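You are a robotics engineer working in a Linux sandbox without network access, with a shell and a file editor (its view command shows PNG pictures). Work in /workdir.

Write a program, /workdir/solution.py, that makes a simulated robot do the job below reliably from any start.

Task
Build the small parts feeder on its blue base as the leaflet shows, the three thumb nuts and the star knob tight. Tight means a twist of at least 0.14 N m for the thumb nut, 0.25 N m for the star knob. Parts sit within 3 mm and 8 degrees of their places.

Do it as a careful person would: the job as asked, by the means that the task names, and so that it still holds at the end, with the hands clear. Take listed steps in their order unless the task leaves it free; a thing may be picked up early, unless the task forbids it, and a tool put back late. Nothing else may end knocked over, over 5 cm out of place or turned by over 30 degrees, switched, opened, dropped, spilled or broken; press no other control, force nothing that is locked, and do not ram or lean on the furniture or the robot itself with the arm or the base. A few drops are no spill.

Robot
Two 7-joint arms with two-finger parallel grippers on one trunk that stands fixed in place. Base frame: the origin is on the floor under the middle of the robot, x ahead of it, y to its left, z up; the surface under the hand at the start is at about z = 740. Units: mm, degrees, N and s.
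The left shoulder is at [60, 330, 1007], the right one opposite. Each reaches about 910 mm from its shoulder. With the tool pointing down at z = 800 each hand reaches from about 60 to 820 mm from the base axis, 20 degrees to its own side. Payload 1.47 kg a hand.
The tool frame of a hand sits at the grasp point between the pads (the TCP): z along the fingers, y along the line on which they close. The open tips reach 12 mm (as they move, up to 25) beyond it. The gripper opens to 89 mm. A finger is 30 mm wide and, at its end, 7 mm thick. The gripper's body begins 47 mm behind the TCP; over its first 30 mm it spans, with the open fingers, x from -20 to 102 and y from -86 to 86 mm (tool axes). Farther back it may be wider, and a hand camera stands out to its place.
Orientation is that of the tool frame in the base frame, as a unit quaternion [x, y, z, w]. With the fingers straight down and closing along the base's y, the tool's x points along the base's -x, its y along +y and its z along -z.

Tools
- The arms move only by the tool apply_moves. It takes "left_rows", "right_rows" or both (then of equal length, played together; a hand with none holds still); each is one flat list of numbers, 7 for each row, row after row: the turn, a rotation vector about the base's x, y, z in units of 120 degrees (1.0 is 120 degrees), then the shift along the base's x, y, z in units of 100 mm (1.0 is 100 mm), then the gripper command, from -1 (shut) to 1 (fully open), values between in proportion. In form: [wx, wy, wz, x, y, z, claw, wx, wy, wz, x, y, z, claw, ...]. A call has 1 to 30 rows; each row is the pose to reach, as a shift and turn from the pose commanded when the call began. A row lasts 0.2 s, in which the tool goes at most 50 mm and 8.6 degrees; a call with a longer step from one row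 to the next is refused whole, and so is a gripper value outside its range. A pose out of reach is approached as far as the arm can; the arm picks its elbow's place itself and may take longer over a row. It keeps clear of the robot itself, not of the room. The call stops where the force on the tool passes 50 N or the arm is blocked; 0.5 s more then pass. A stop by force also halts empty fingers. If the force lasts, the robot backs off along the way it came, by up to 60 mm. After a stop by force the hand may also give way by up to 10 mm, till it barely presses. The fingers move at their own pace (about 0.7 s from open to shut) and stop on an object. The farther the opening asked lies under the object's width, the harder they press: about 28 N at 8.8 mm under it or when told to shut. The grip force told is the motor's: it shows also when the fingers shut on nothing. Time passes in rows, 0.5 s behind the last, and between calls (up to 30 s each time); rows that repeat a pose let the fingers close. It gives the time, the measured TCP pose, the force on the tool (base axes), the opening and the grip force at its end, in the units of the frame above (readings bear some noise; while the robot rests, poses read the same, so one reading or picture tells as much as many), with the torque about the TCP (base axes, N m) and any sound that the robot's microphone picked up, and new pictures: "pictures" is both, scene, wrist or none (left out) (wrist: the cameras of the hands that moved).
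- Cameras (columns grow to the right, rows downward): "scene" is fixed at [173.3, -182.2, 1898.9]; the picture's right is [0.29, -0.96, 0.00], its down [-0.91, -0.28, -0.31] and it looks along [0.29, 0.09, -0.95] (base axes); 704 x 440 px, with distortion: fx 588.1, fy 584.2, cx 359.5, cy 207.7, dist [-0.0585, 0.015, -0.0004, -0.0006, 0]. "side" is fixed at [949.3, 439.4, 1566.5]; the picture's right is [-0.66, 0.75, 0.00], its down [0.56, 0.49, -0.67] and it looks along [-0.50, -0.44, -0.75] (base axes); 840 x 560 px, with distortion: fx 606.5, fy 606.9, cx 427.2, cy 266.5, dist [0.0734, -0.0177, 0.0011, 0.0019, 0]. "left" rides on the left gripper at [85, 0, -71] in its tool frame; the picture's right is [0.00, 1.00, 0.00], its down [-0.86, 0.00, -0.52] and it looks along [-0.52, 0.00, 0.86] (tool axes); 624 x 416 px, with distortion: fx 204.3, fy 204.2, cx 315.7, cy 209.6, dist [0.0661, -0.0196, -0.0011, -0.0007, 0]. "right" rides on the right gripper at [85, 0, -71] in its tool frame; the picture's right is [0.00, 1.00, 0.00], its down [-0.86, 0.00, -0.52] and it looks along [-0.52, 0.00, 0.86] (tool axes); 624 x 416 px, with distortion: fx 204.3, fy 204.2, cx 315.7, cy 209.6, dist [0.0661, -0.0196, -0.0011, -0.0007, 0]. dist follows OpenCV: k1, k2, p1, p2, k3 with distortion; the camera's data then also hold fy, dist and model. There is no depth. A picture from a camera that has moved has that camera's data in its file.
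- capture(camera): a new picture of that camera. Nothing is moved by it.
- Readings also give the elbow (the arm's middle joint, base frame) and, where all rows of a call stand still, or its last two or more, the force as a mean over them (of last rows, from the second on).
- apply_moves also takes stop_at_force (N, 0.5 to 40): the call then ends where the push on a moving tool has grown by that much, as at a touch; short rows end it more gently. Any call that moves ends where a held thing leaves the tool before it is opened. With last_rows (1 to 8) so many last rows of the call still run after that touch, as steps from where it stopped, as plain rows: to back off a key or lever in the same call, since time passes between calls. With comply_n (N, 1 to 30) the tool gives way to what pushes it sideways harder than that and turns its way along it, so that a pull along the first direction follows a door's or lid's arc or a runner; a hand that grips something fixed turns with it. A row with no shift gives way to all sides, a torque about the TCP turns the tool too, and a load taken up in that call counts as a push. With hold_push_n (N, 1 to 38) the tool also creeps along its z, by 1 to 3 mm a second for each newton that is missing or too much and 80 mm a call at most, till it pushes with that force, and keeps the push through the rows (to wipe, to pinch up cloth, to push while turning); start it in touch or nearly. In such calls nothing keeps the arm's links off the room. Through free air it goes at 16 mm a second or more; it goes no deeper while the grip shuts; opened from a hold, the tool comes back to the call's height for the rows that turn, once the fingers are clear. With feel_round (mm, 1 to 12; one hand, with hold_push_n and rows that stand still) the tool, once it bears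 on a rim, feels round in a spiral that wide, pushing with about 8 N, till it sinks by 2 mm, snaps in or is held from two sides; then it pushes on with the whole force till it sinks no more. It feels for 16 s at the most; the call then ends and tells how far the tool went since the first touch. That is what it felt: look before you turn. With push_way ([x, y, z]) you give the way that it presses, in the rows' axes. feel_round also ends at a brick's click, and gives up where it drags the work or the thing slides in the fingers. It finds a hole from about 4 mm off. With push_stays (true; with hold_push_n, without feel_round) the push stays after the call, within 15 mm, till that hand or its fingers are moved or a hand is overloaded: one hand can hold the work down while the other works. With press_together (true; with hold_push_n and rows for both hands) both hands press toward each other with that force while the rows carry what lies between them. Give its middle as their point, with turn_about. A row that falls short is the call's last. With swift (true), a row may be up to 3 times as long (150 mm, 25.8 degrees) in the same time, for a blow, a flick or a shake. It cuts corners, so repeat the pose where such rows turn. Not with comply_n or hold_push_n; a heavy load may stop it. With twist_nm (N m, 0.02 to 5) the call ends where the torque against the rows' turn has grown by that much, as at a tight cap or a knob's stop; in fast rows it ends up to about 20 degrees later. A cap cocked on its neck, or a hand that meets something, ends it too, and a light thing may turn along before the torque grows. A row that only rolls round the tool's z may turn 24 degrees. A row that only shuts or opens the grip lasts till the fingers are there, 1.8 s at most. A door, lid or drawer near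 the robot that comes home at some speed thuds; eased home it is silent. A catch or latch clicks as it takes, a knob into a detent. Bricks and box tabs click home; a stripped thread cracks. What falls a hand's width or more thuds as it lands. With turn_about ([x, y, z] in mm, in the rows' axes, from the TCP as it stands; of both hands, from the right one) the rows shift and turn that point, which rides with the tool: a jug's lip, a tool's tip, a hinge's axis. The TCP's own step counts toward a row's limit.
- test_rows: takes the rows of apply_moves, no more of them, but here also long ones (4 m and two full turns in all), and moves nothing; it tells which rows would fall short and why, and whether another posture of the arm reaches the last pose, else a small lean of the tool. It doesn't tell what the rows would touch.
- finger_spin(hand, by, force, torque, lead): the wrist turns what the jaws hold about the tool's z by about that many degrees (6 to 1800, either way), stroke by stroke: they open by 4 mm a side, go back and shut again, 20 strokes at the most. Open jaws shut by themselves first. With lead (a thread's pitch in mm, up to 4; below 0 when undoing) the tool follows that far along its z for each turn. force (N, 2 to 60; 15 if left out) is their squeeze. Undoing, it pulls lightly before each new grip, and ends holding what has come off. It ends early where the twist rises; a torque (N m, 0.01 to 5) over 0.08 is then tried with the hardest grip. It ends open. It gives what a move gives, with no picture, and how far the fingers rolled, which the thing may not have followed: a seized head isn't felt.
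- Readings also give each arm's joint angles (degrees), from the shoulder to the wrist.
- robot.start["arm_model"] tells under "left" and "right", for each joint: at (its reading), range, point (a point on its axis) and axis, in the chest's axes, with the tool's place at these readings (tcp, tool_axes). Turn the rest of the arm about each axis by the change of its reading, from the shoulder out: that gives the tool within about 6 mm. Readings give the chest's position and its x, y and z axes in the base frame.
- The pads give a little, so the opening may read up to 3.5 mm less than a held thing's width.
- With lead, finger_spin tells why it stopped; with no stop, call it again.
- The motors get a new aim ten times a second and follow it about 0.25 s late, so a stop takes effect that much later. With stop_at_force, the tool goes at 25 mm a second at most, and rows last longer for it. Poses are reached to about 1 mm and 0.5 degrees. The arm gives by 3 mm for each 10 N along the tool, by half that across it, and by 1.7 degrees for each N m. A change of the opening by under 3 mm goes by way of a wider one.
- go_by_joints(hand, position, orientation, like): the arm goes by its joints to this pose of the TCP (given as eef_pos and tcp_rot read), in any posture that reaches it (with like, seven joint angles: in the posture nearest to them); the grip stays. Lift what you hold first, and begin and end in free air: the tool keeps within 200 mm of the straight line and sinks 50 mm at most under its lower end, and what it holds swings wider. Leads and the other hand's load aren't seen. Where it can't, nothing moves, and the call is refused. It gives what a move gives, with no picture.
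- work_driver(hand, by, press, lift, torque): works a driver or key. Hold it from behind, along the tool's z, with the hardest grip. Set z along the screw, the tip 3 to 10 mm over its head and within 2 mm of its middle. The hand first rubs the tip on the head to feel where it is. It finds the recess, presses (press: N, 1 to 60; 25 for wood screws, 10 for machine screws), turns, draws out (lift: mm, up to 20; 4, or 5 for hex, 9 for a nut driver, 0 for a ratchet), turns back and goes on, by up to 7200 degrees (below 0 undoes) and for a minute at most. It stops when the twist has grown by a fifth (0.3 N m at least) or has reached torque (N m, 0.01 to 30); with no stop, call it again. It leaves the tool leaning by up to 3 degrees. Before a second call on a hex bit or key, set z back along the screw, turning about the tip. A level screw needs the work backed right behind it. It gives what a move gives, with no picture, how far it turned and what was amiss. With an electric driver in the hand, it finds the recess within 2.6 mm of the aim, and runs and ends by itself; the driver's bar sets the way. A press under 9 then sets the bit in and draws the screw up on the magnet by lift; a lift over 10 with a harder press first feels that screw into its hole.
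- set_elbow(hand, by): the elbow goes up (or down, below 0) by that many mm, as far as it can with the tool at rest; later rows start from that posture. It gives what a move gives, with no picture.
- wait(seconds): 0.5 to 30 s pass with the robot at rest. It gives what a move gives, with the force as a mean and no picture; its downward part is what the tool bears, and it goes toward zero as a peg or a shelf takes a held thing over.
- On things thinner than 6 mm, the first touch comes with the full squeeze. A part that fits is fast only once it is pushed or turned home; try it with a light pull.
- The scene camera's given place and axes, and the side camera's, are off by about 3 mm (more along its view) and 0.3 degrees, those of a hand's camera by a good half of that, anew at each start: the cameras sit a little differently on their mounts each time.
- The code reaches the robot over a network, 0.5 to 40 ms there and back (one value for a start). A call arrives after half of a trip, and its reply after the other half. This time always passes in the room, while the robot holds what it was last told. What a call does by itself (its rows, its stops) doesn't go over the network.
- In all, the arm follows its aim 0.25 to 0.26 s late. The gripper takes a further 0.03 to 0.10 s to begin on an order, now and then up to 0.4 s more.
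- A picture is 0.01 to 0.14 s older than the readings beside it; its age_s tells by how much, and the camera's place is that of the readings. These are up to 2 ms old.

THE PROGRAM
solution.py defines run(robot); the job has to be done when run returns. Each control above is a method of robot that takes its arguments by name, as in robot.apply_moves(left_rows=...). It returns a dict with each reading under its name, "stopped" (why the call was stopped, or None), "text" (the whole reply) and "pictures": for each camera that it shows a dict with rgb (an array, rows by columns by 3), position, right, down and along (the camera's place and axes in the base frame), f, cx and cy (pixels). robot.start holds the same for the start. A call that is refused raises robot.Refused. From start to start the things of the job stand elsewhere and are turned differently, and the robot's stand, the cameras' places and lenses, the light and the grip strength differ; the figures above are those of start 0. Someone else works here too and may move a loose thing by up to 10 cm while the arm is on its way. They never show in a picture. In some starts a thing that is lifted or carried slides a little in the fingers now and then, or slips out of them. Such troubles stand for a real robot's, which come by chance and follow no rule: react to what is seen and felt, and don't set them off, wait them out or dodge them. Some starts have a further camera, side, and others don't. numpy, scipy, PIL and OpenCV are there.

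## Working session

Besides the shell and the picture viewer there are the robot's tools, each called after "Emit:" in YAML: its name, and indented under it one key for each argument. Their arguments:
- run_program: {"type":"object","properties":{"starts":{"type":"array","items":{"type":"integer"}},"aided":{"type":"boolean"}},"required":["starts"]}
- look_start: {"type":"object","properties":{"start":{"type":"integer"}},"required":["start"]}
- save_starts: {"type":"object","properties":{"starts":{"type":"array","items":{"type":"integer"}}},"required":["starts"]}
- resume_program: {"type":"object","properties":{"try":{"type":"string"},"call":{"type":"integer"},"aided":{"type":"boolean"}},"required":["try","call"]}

Start 0 reads:
t: 0.0
left_eef_pos: [384.8, 72.5, 1069.0]
left_tcp_rot: [0.0, 1.0, 0.0, 0.0]
left_wrist_force: [0.2, 0.5, -1.0]
left_ft_torque: [0.03, 0.02, -0.03]
left_opening: 88.8
left_grip_force: 0.0
left_joint angles: [39.9, -12.6, -1.3, 113.4, -0.3, 79.1, -141.3]
left_elbow: [50.7, 339.1, 1304.8]
right_eef_pos: [440.4, -364.9, 1020.8]
right_tcp_rot: [0.0, 1.0, 0.0, 0.0]
right_wrist_force: [0.9, 0.5, -0.4]
right_ft_torque: [0.0, 0.04, 0.0]
right_opening: 88.8
right_grip_force: 0.1
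right_joint angles: [-57.2, -27.0, 43.4, 126.1, 18.8, 75.0, 157.8]
right_elbow: [34.4, -226.2, 1282.7]
chest position: [-0.1, 0.2, 1007.0]
chest axes: [[1.0, 0.0, 0.0], [0.0, 1.0, 0.0], [0.0, 0.0, 1.0]]
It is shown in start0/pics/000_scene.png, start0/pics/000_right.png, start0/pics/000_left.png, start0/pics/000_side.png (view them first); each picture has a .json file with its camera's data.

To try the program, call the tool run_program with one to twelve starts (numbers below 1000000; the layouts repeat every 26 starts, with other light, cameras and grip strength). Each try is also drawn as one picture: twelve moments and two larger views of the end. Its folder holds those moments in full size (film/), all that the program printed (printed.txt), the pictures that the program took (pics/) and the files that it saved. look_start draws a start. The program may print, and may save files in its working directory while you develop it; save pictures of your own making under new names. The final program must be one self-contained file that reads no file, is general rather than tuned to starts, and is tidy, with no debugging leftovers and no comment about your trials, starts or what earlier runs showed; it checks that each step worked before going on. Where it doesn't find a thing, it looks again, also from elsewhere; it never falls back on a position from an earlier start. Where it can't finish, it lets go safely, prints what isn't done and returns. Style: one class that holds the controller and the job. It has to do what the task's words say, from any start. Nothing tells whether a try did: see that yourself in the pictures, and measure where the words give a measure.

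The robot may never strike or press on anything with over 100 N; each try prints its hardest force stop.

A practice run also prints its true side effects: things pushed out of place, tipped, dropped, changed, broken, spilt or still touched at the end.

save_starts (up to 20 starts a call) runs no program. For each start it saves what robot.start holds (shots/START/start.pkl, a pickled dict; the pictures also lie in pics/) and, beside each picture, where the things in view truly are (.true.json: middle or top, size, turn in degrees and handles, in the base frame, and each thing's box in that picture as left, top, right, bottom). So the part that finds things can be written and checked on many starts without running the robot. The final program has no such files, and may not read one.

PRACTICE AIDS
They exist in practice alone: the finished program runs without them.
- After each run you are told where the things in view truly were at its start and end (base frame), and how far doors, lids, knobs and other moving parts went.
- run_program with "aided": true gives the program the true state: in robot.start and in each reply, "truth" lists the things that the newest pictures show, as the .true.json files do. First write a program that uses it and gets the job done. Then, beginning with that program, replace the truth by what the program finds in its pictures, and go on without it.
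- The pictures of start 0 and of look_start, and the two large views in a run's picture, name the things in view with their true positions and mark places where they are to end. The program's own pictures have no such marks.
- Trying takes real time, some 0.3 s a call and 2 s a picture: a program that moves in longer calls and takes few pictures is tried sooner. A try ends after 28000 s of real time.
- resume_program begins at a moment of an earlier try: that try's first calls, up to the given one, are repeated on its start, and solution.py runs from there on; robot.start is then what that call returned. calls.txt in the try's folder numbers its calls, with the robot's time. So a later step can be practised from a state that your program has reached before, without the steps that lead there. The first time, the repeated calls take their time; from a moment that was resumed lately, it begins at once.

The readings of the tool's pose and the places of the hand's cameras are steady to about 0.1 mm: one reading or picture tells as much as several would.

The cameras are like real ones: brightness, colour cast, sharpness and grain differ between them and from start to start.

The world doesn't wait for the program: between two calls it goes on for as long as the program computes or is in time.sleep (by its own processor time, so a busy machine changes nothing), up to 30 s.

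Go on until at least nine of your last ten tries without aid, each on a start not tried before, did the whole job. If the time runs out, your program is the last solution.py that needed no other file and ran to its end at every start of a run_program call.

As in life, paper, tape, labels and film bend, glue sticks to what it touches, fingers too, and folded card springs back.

```bash
cd /workdir; ls -laR . | head -60; cat start0/pics/*.json; nproc; free -g; python3 -V; pip list 2>/dev/null
```

```text
.:
total 16
drwxr-xr-x  4 agent agent 4096 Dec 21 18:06 .
drwxr-xr-x 22 root  root  4096 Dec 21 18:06 ..
drwxr-xr-x  2 agent agent 4096 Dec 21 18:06 pics
drwxr-xr-x  3 agent agent 4096 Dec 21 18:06 start0

./pics:
total 8
drwxr-xr-x 2 agent agent 4096 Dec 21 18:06 .
drwxr-xr-x 4 agent agent 4096 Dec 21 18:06 ..

./start0:
total 12
drwxr-xr-x 3 agent agent 4096 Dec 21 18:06 .
drwxr-xr-x 4 agent agent 4096 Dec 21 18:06 ..
drwxr-xr-x 2 agent agent 4096 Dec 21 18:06 pics

./start0/pics:
total 1716
drwxr-xr-x 2 agent agent   4096 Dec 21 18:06 .
drwxr-xr-x 3 agent agent   4096 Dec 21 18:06 ..
-rw-r--r-- 1 agent agent    273 Jan  1  1970 000_left.json
-rw-r--r-- 1 agent agent 328252 Jan  1  1970 000_left.png
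-rw-r--r-- 1 agent agent    273 Jan  1  1970 000_right.json
-rw-r--r-- 1 agent agent 342230 Jan  1  1970 000_right.png
-rw-r--r-- 1 agent agent    276 Jan  1  1970 000_scene.json
-rw-r--r-- 1 agent agent 430124 Jan  1  1970 000_scene.png
-rw-r--r-- 1 agent agent    272 Jan  1  1970 000_side.json
-rw-r--r-- 1 agent agent 621885 Jan  1  1970 000_side.png
{"position": [299.5, 71.8, 1139.5], "right": [0.0008, 1.0, 0.0001], "down": [0.8559, -0.0007, 0.5171], "along": [0.5171, -0.0004, -0.8559], "f": 204.3, "cx": 315.7, "cy": 209.6, "fy": 204.2, "dist": [0.0661, -0.0196, -0.0011, -0.0007, 0], "model": "radial", "age_s": 0.018}{"position": [355.5, -364.1, 1090.3], "right": [0.0009, 1.0, -0.0], "down": [0.8559, -0.0009, 0.5171], "along": [0.5171, -0.0004, -0.8559], "f": 204.3, "cx": 315.7, "cy": 209.6, "fy": 204.2, "dist": [0.0661, -0.0196, -0.0011, -0.0007, 0], "model": "radial", "age_s": 0.037}{"position": [173.3, -182.2, 1898.9], "right": [0.2918, -0.9565, 0.0], "down": [-0.9106, -0.2779, -0.3059], "along": [0.2926, 0.0893, -0.9521], "f": 588.1, "cx": 359.5, "cy": 207.7, "fy": 584.2, "dist": [-0.0585, 0.015, -0.0004, -0.0006, 0], "model": "radial", "age_s": 0.066}{"position": [949.3, 439.4, 1566.5], "right": [-0.66, 0.7513, 0.0], "down": [0.5603, 0.4922, -0.6662], "along": [-0.5005, -0.4397, -0.7458], "f": 606.5, "cx": 427.2, "cy": 266.5, "fy": 606.9, "dist": [0.0734, -0.0177, 0.0011, 0.0019, 0], "model": "radial", "age_s": 0.084}2
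               total        used        free      shared  buff/cache   available
Mem:               3           0           3           0           0           3
Swap:              0           0           0
Python 3.13.15
```

View /workdir/start0/pics/000_scene.png

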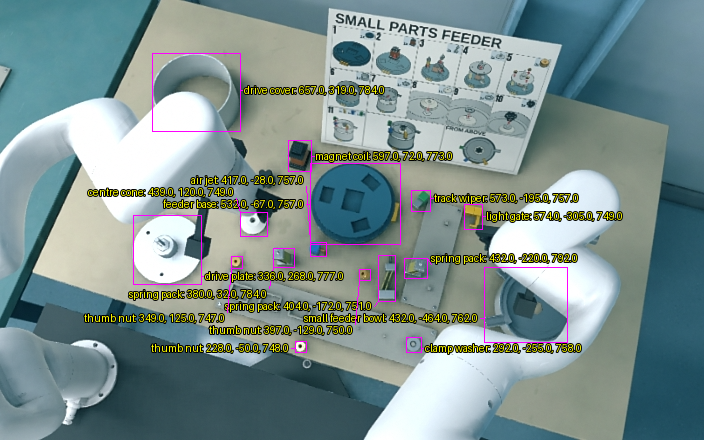

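View /workdir/start0/pics/000_side.png

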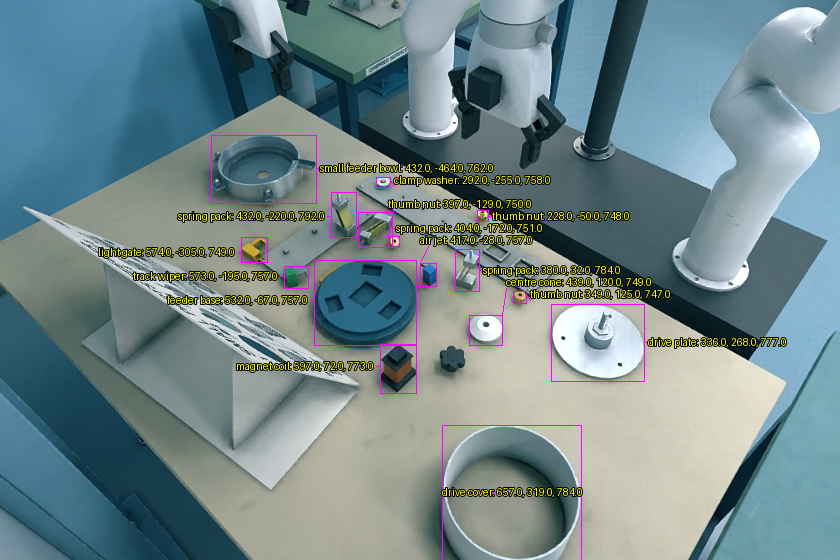

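View /workdir/start0/pics/000_left.png

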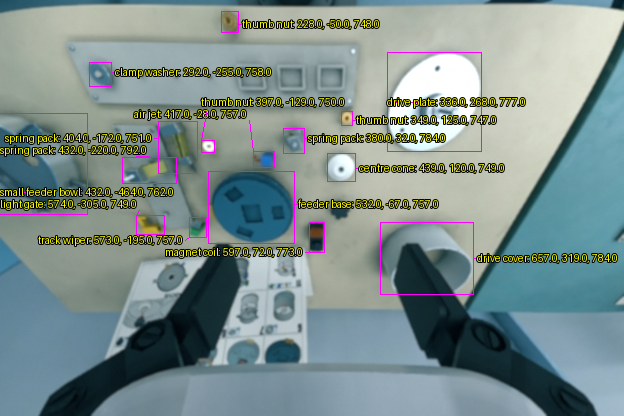

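View /workdir/start0/pics/000_right.png

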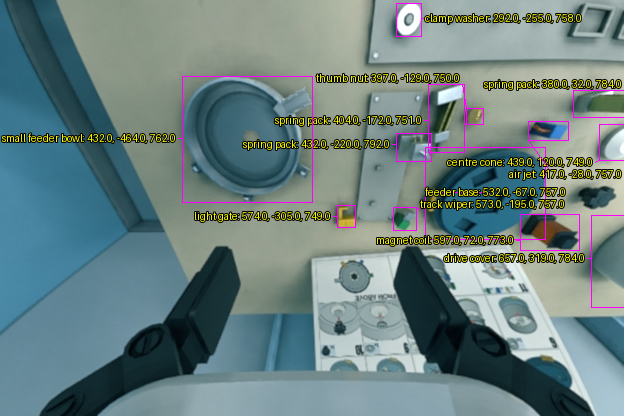

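Emit:
save_starts:
  starts: [0,1,2,3,4,5,6,7,8,9,10,11,12]

```text
shots/0: start.pkl, pics/000_scene.true.json, pics/000_right.true.json, pics/000_left.true.json, pics/000_side.true.json
shots/1: start.pkl, pics/000_scene.true.json, pics/000_right.true.json, pics/000_left.true.json, pics/000_side.true.json
shots/2: start.pkl, pics/000_scene.true.json, pics/000_right.true.json, pics/000_left.true.json, pics/000_side.true.json
shots/3: start.pkl, pics/000_scene.true.json, pics/000_right.true.json, pics/000_left.true.json, pics/000_side.true.json
shots/4: start.pkl, pics/000_scene.true.json, pics/000_right.true.json, pics/000_left.true.json, pics/000_side.true.json
shots/5: start.pkl, pics/000_scene.true.json, pics/000_right.true.json, pics/000_left.true.json, pics/000_side.true.json
shots/6: start.pkl, pics/000_scene.true.json, pics/000_right.true.json, pics/000_left.true.json, pics/000_side.true.json
shots/7: start.pkl, pics/000_scene.true.json, pics/000_right.true.json, pics/000_left.true.json, pics/000_side.true.json
shots/8: start.pkl, pics/000_scene.true.json, pics/000_right.true.json, pics/000_left.true.json, pics/000_side.true.json
shots/9: start.pkl, pics/000_scene.true.json, pics/000_right.true.json, pics/000_left.true.json, pics/000_side.true.json
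shots/10: start.pkl, pics/000_scene.true.json, pics/000_right.true.json, pics/000_left.true.json, pics/000_side.true.json
shots/11: start.pkl, pics/000_scene.true.json, pics/000_right.true.json, pics/000_left.true.json, pics/000_side.true.json
shots/12: start.pkl, pics/000_scene.true.json, pics/000_right.true.json, pics/000_left.true.json, pics/000_side.true.json
```

```bash
cd /workdir; ls -R shots | head -40; python3 -c "
import cv2,scipy,numpy,PIL;print(cv2.__version__,scipy.__version__,numpy.__version__,PIL.__version__)"; python3 -c "
import pkgutil
print([m.name for m in pkgutil.iter_modules()][-60:])"; which gcc g++ cc
```

```text
shots:
0
1
10
11
12
2
3
4
5
6
7
8
9

shots/0:
pics
start.pkl

shots/0/pics:
000_left.json
000_left.png
000_left.true.json
000_right.json
000_right.png
000_right.true.json
000_scene.json
000_scene.png
000_scene.true.json
000_side.json
000_side.png
000_side.true.json

shots/1:
pics
start.pkl

shots/1/pics:
000_left.json
000_left.png
4.12.0 1.16.1 2.3.5 12.3.0
['_md5', '_multibytecodec', '_multiprocessing', '_opcode', '_pickle', '_posixshmem', '_posixsubprocess', '_queue', '_random', '_sha1', '_sha2', '_sha3', '_socket', '_sqlite3', '_ssl', '_statistics', '_struct', '_testbuffer', '_testcapi', '_testclinic', '_testclinic_limited', '_testexternalinspection', '_testimportmultiple', '_testinternalcapi', '_testlimitedcapi', '_testmultiphase', '_testsinglephase', '_uuid', '_xxtestfuzz', '_zoneinfo', 'array', 'binascii', 'cmath', 'fcntl', 'grp', 'math', 'mmap', 'pyexpat', 'readline', 'resource', 'select', 'syslog', 'termios', 'unicodedata', 'xxlimited', 'xxlimited_35', 'xxsubtype', 'zlib', 'OpenGL', 'PIL', 'absl', 'etils', 'fsspec', 'glfw', 'importlib_resources', 'mujoco', 'numpy', 'scipy', 'typing_extensions', 'zipp']which: no gcc in (/usr/local/sbin:/usr/local/bin:/usr/sbin:/usr/bin:/sbin:/bin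)
which: no g++ in (/usr/local/sbin:/usr/local/bin:/usr/sbin:/usr/bin:/sbin:/bin)
which: no cc in (/usr/local/sbin:/usr/local/bin:/usr/sbin:/usr/bin:/sbin:/bin)
```

```bash
cd /workdir; cat shots/0/pics/000_side.true.json; echo; python3 -c "
import pickle
s=pickle.load(open('shots/0/start.pkl','rb'))
for k,v in s.items():
    if k=='pictures':
        for c,p in v.items(): print(c,{a:(b if a!='rgb' else b.shape) for a,b in p.items()})
    else: print(k,v)
"
```

```text
{"time_s": 0.0, "things": [{"name": "feeder base", "centre": [532.0, -67.0, 757.0], "size": [172.0, 179.0, 34.0], "yaw": 3.0, "tilt": 0, "foot_top_z": [740.0, 774.0], "box": [314, 260, 416, 345]}, {"name": "magnet coil", "centre": [597.0, 72.0, 773.0], "size": [44.0, 36.0, 66.0], "yaw": -1.0, "tilt": 0, "foot_top_z": [740.0, 806.0], "box": [380, 344, 416, 393]}, {"name": "spring pack", "centre": [380.0, 32.0, 784.0], "size": [33.0, 22.0, 89.0], "yaw": 106.0, "tilt": 0, "foot_top_z": [740.0, 829.0], "box": [455, 249, 479, 291]}, {"name": "spring pack", "centre": [432.0, -220.0, 792.0], "size": [33.0, 22.0, 89.0], "yaw": -89.0, "tilt": 0, "foot_top_z": [748.0, 837.0], "box": [331, 192, 356, 237]}, {"name": "spring pack", "centre": [404.0, -172.0, 751.0], "size": [33.0, 22.0, 89.0], "yaw": -75.0, "tilt": 90, "foot_top_z": [740.0, 762.0], "box": [358, 212, 392, 247]}, {"name": "drive plate", "centre": [336.0, 268.0, 777.0], "size": [144.0, 144.0, 75.0], "yaw": 107.0, "tilt": 0, "foot_top_z": [740.0, 815.0], "box": [551, 304, 644, 381]}, {"name": "drive cover", "centre": [657.0, 319.0, 784.0], "size": [164.0, 164.0, 88.0], "yaw": -97.0, "tilt": 0, "foot_top_z": [740.0, 828.0], "box": [442, 425, 581, 564]}, {"name": "small feeder bowl", "centre": [432.0, -464.0, 762.0], "size": [217.0, 172.0, 44.0], "yaw": 115.0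, "tilt": 0, "foot_top_z": [740.0, 784.0], "box": [211, 135, 316, 203]}, {"name": "centre cone", "centre": [439.0, 120.0, 749.0], "size": [54.0, 54.0, 18.0], "yaw": 75.0, "tilt": 0, "foot_top_z": [740.0, 758.0], "box": [469, 315, 502, 345]}, {"name": "clamp washer", "centre": [292.0, -255.0, 758.0], "size": [28.0, 28.0, 3.0], "yaw": -90.0, "tilt": 0, "foot_top_z": [756.0, 759.0], "box": [376, 177, 390, 187]}, {"name": "track wiper", "centre": [573.0, -195.0, 757.0], "size": [36.0, 18.0, 34.0], "yaw": -26.0, "tilt": 0, "foot_top_z": [740.0, 774.0], "box": [284, 266, 308, 288]}, {"name": "air jet", "centre": [417.0, -28.0, 757.0], "size": [35.0, 18.0, 34.0], "yaw": 86.0, "tilt": 0, "foot_top_z": [740.0, 774.0], "box": [420, 263, 436, 286]}, {"name": "light gate", "centre": [574.0, -305.0, 749.0], "size": [43.0, 18.0, 34.0], "yaw": 3.0, "tilt": 90, "foot_top_z": [740.0, 758.0], "box": [241, 237, 267, 262]}, {"name": "thumb nut", "centre": [228.0, -50.0, 748.0], "size": [19.0, 19.0, 15.0], "yaw": 12.0, "tilt": 180, "foot_top_z": [740.0, 755.0], "box": [477, 210, 488, 221]}, {"name": "thumb nut", "centre": [349.0, 125.0, 747.0], "size": [19.0, 19.0, 15.0], "yaw": 64.0, "tilt": 0, "foot_top_z": [740.0, 755.0], "box": [513, 291, 526, 303]}, {"name": "thumb nut", "centre": [397.0, -129.0, 750.0], "size": [19.0, 19.0, 15.0], "yaw": 92.0, "tilt": 43, "foot_top_z": [737.0, 762.0], "box": [388, 236, 399, 247]}]}
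stopped None
text t: 0.0
left_eef_pos: [384.8, 72.5, 1069.0]
left_tcp_rot: [0.0, 1.0, 0.0, 0.0]
left_wrist_force: [0.2, 0.5, -1.0]
left_ft_torque: [0.03, 0.02, -0.03]
left_opening: 88.8
left_grip_force: 0.0
left_joint angles: [39.9, -12.6, -1.3, 113.4, -0.3, 79.1, -141.3]
left_elbow: [50.7, 339.1, 1304.8]
right_eef_pos: [440.4, -364.9, 1020.8]
right_tcp_rot: [0.0, 1.0, 0.0, 0.0]
right_wrist_force: [0.9, 0.5, -0.4]
right_ft_torque: [0.0, 0.04, 0.0]
right_opening: 88.8
right_grip_force: 0.1
right_joint angles: [-57.2, -27.0, 43.4, 126.1, 18.8, 75.0, 157.8]
right_elbow: [34.4, -226.2, 1282.7]
chest position: [-0.1, 0.2, 1007.0]
chest axes: [[1.0, 0.0, 0.0], [0.0, 1.0, 0.0], [0.0, 0.0, 1.0]]
t 0.0
left_eef_pos [384.8, 72.5, 1069.0]
left_tcp_rot [0.0, 1.0, 0.0, 0.0]
left_wrist_force [0.2, 0.5, -1.0]
left_ft_torque [0.03, 0.02, -0.03]
left_opening 88.8
left_grip_force 0.0
left_joint angles [39.9, -12.6, -1.3, 113.4, -0.3, 79.1, -141.3]
left_elbow [50.7, 339.1, 1304.8]
right_eef_pos [440.4, -364.9, 1020.8]
right_tcp_rot [0.0, 1.0, 0.0, 0.0]
right_wrist_force [0.9, 0.5, -0.4]
right_ft_torque [0.0, 0.04, 0.0]
right_opening 88.8
right_grip_force 0.1
right_joint angles [-57.2, -27.0, 43.4, 126.1, 18.8, 75.0, 157.8]
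right_elbow [34.4, -226.2, 1282.7]
chest position [-0.1, 0.2, 1007.0]
chest axes [[1.0, 0.0, 0.0], [0.0, 1.0, 0.0], [0.0, 0.0, 1.0]]
scene {'position': array([ 173.3, -182.2, 1898.9]), 'right': array([ 0.2918, -0.9565,  0.    ]), 'down': array([-0.9106, -0.2779, -0.3059]), 'along': array([ 0.2926,  0.0893, -0.9521]), 'f': 588.1, 'cx': 359.5, 'cy': 207.7, 'fy': 584.2, 'dist': array([-0.0585,  0.015 , -0.0004, -0.0006,  0.    ]), 'model': 'radial', 'age_s': 0.066, 'rgb': (440, 704, 3)}
right {'position': array([ 355.5, -364.1, 1090.3]), 'right': array([ 9.e-04,  1.e+00, -0.e+00]), 'down': array([ 0.8559, -0.0009,  0.5171]), 'along': array([ 5.171e-01, -4.000e-04, -8.559e-01]), 'f': 204.3, 'cx': 315.7, 'cy': 209.6, 'fy': 204.2, 'dist': array([ 0.0661, -0.0196, -0.0011, -0.0007,  0.    ]), 'model': 'radial', 'age_s': 0.037, 'rgb': (416, 624, 3)}
left {'position': array([ 299.5,   71.8, 1139.5]), 'right': array([8.e-04, 1.e+00, 1.e-04]), 'down': array([ 8.559e-01, -7.000e-04,  5.171e-01]), 'along': array([ 5.171e-01, -4.000e-04, -8.559e-01]), 'f': 204.3, 'cx': 315.7, 'cy': 209.6, 'fy': 204.2, 'dist': array([ 0.0661, -0.0196, -0.0011, -0.0007,  0.    ]), 'model': 'radial', 'age_s': 0.018, 'rgb': (416, 624, 3)}
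side {'position': array([ 949.3,  439.4, 1566.5]), 'right': array([-0.66  ,  0.7513,  0.    ]), 'down': array([ 0.5603,  0.4922, -0.6662]), 'along': array([-0.5005, -0.4397, -0.7458]), 'f': 606.5, 'cx': 427.2, 'cy': 266.5, 'fy': 606.9, 'dist': array([ 0.0734, -0.0177,  0.0011,  0.0019,  0.    ]), 'model': 'radial', 'age_s': 0.084, 'rgb': (560, 840, 3)}
arm_model {'left': {'at': [39.9, -12.57, -1.33, 113.45, -0.29, 79.12, -141.34], 'range': [[-175.0, 175.0], [-116.0, 118.0], [-175.0, 175.0], [-3.0, 181.0], [-175.0, 175.0], [-95.0, 178.0], [-175.0, 175.0]], 'point': [[60.0, 330.0, 0.0], [60.0, 330.0, 0.0], [11.1, 370.9, 286.0], [51.1, 339.0, 297.4], [325.5, 120.1, 308.9], [325.5, 120.1, 308.9], [384.8, 72.6, 211.9]], 'axis': [[0.0, 0.0, -1.0], [0.6414, 0.7672, 0.0], [0.167, -0.1396, -0.976], [0.6239, 0.7815, -0.005], [-0.7669, 0.6134, 0.1887], [0.6246, 0.7809, 0.0], [0.0, 0.0, 1.0]], 'slides': [False, False, False, False, False, False, False], 'tcp': [384.8, 72.6, 62.1], 'tool_axes': [[-1.0, 0.0, 0.0], [0.0, 1.0, 0.0], [0.0, 0.0, -1.0]]}, 'right': {'at': [-57.22, -26.96, 43.39, 126.12, 18.82, 74.97, 157.84], 'range': [[-175.0, 175.0], [-116.0, 118.0], [-175.0, 175.0], [-3.0, 181.0], [-175.0, 175.0], [-95.0, 178.0], [-175.0, 175.0]], 'point': [[60.0, -330.0, 0.0], [60.0, -330.0, 0.0], [-11.9, -218.3, 261.2], [36.8, -227.4, 278.4], [370.2, -336.1, 260.5], [370.2, -336.1, 260.5], [440.6, -364.8, 163.5]], 'axis': [[0.0, 0.0, 1.0], [0.8408, 0.5414, 0.0], [-0.2455, 0.3812, 0.8913], [0.2795, 0.9082, -0.3115], [0.8945, -0.3642, -0.2592], [0.3771, 0.9262, 0.0001], [0.0, 0.0, -1.0]], 'slides': [False, False, False, False, False, False, False], 'tcp': [440.6, -364.8, 13.7], 'tool_axes': [[-1.0, -0.0001, 0.0], [-0.0001, 1.0, 0.0], [0.0, 0.0, -1.0]]}}
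```

Emit:
save_starts:
  starts: [13,14,15,16,17,18,19,20,21,22,23,24,25]

```text
shots/13: start.pkl, pics/000_scene.true.json, pics/000_right.true.json, pics/000_left.true.json, pics/000_side.true.json
shots/14: start.pkl, pics/000_scene.true.json, pics/000_right.true.json, pics/000_left.true.json, pics/000_side.true.json
shots/15: start.pkl, pics/000_scene.true.json, pics/000_right.true.json, pics/000_left.true.json, pics/000_side.true.json
shots/16: start.pkl, pics/000_scene.true.json, pics/000_right.true.json, pics/000_left.true.json, pics/000_side.true.json
shots/17: start.pkl, pics/000_scene.true.json, pics/000_right.true.json, pics/000_left.true.json, pics/000_side.true.json
shots/18: start.pkl, pics/000_scene.true.json, pics/000_right.true.json, pics/000_left.true.json, pics/000_side.true.json
shots/19: start.pkl, pics/000_scene.true.json, pics/000_right.true.json, pics/000_left.true.json, pics/000_side.true.json
shots/20: start.pkl, pics/000_scene.true.json, pics/000_right.true.json, pics/000_left.true.json, pics/000_side.true.json
shots/21: start.pkl, pics/000_scene.true.json, pics/000_right.true.json, pics/000_left.true.json, pics/000_side.true.json
shots/22: start.pkl, pics/000_scene.true.json, pics/000_right.true.json, pics/000_left.true.json, pics/000_side.true.json
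shots/23: start.pkl, pics/000_scene.true.json, pics/000_right.true.json, pics/000_left.true.json, pics/000_side.true.json
shots/24: start.pkl, pics/000_scene.true.json, pics/000_right.true.json, pics/000_left.true.json, pics/000_side.true.json
shots/25: start.pkl, pics/000_scene.true.json, pics/000_right.true.json, pics/000_left.true.json, pics/000_side.true.json
```

```bash
cd /workdir; mkdir -p v; cat > mont.py <<'E'
import pickle,numpy as np,cv2,sys
def load(i): return pickle.load(open(f'shots/{i}/start.pkl','rb'))
if __name__=='__main__':
  for k in range(0,26,6):
    ims=[]
    for i in range(k,k+6):
        if i<26:
            im=load(i)['pictures']['scene']['rgb'][:,:,::-1].copy()
            cv2.putText(im,str(i)+(' side' if 'side' in load(i)['pictures'] else ''),(5,25),0,0.9,(0,0,255),2)
        else: im=np.zeros((440,704,3),np.uint8)
        ims.append(im)
    cv2.imwrite(f'v/m{k}.png',np.vstack([np.hstack(ims[j:j+2]) for j in (0,2,4)]))
E
python3 mont.py; python3 -c "
from mont import *
im=load(0)['pictures']['scene']['rgb'][:,:,::-1]
cv2.imwrite('v/leaf.png',cv2.resize(im[0:190,310:570],None,fx=5,fy=5,interpolation=cv2.INTER_CUBIC))"
```

```text
(no output)
```

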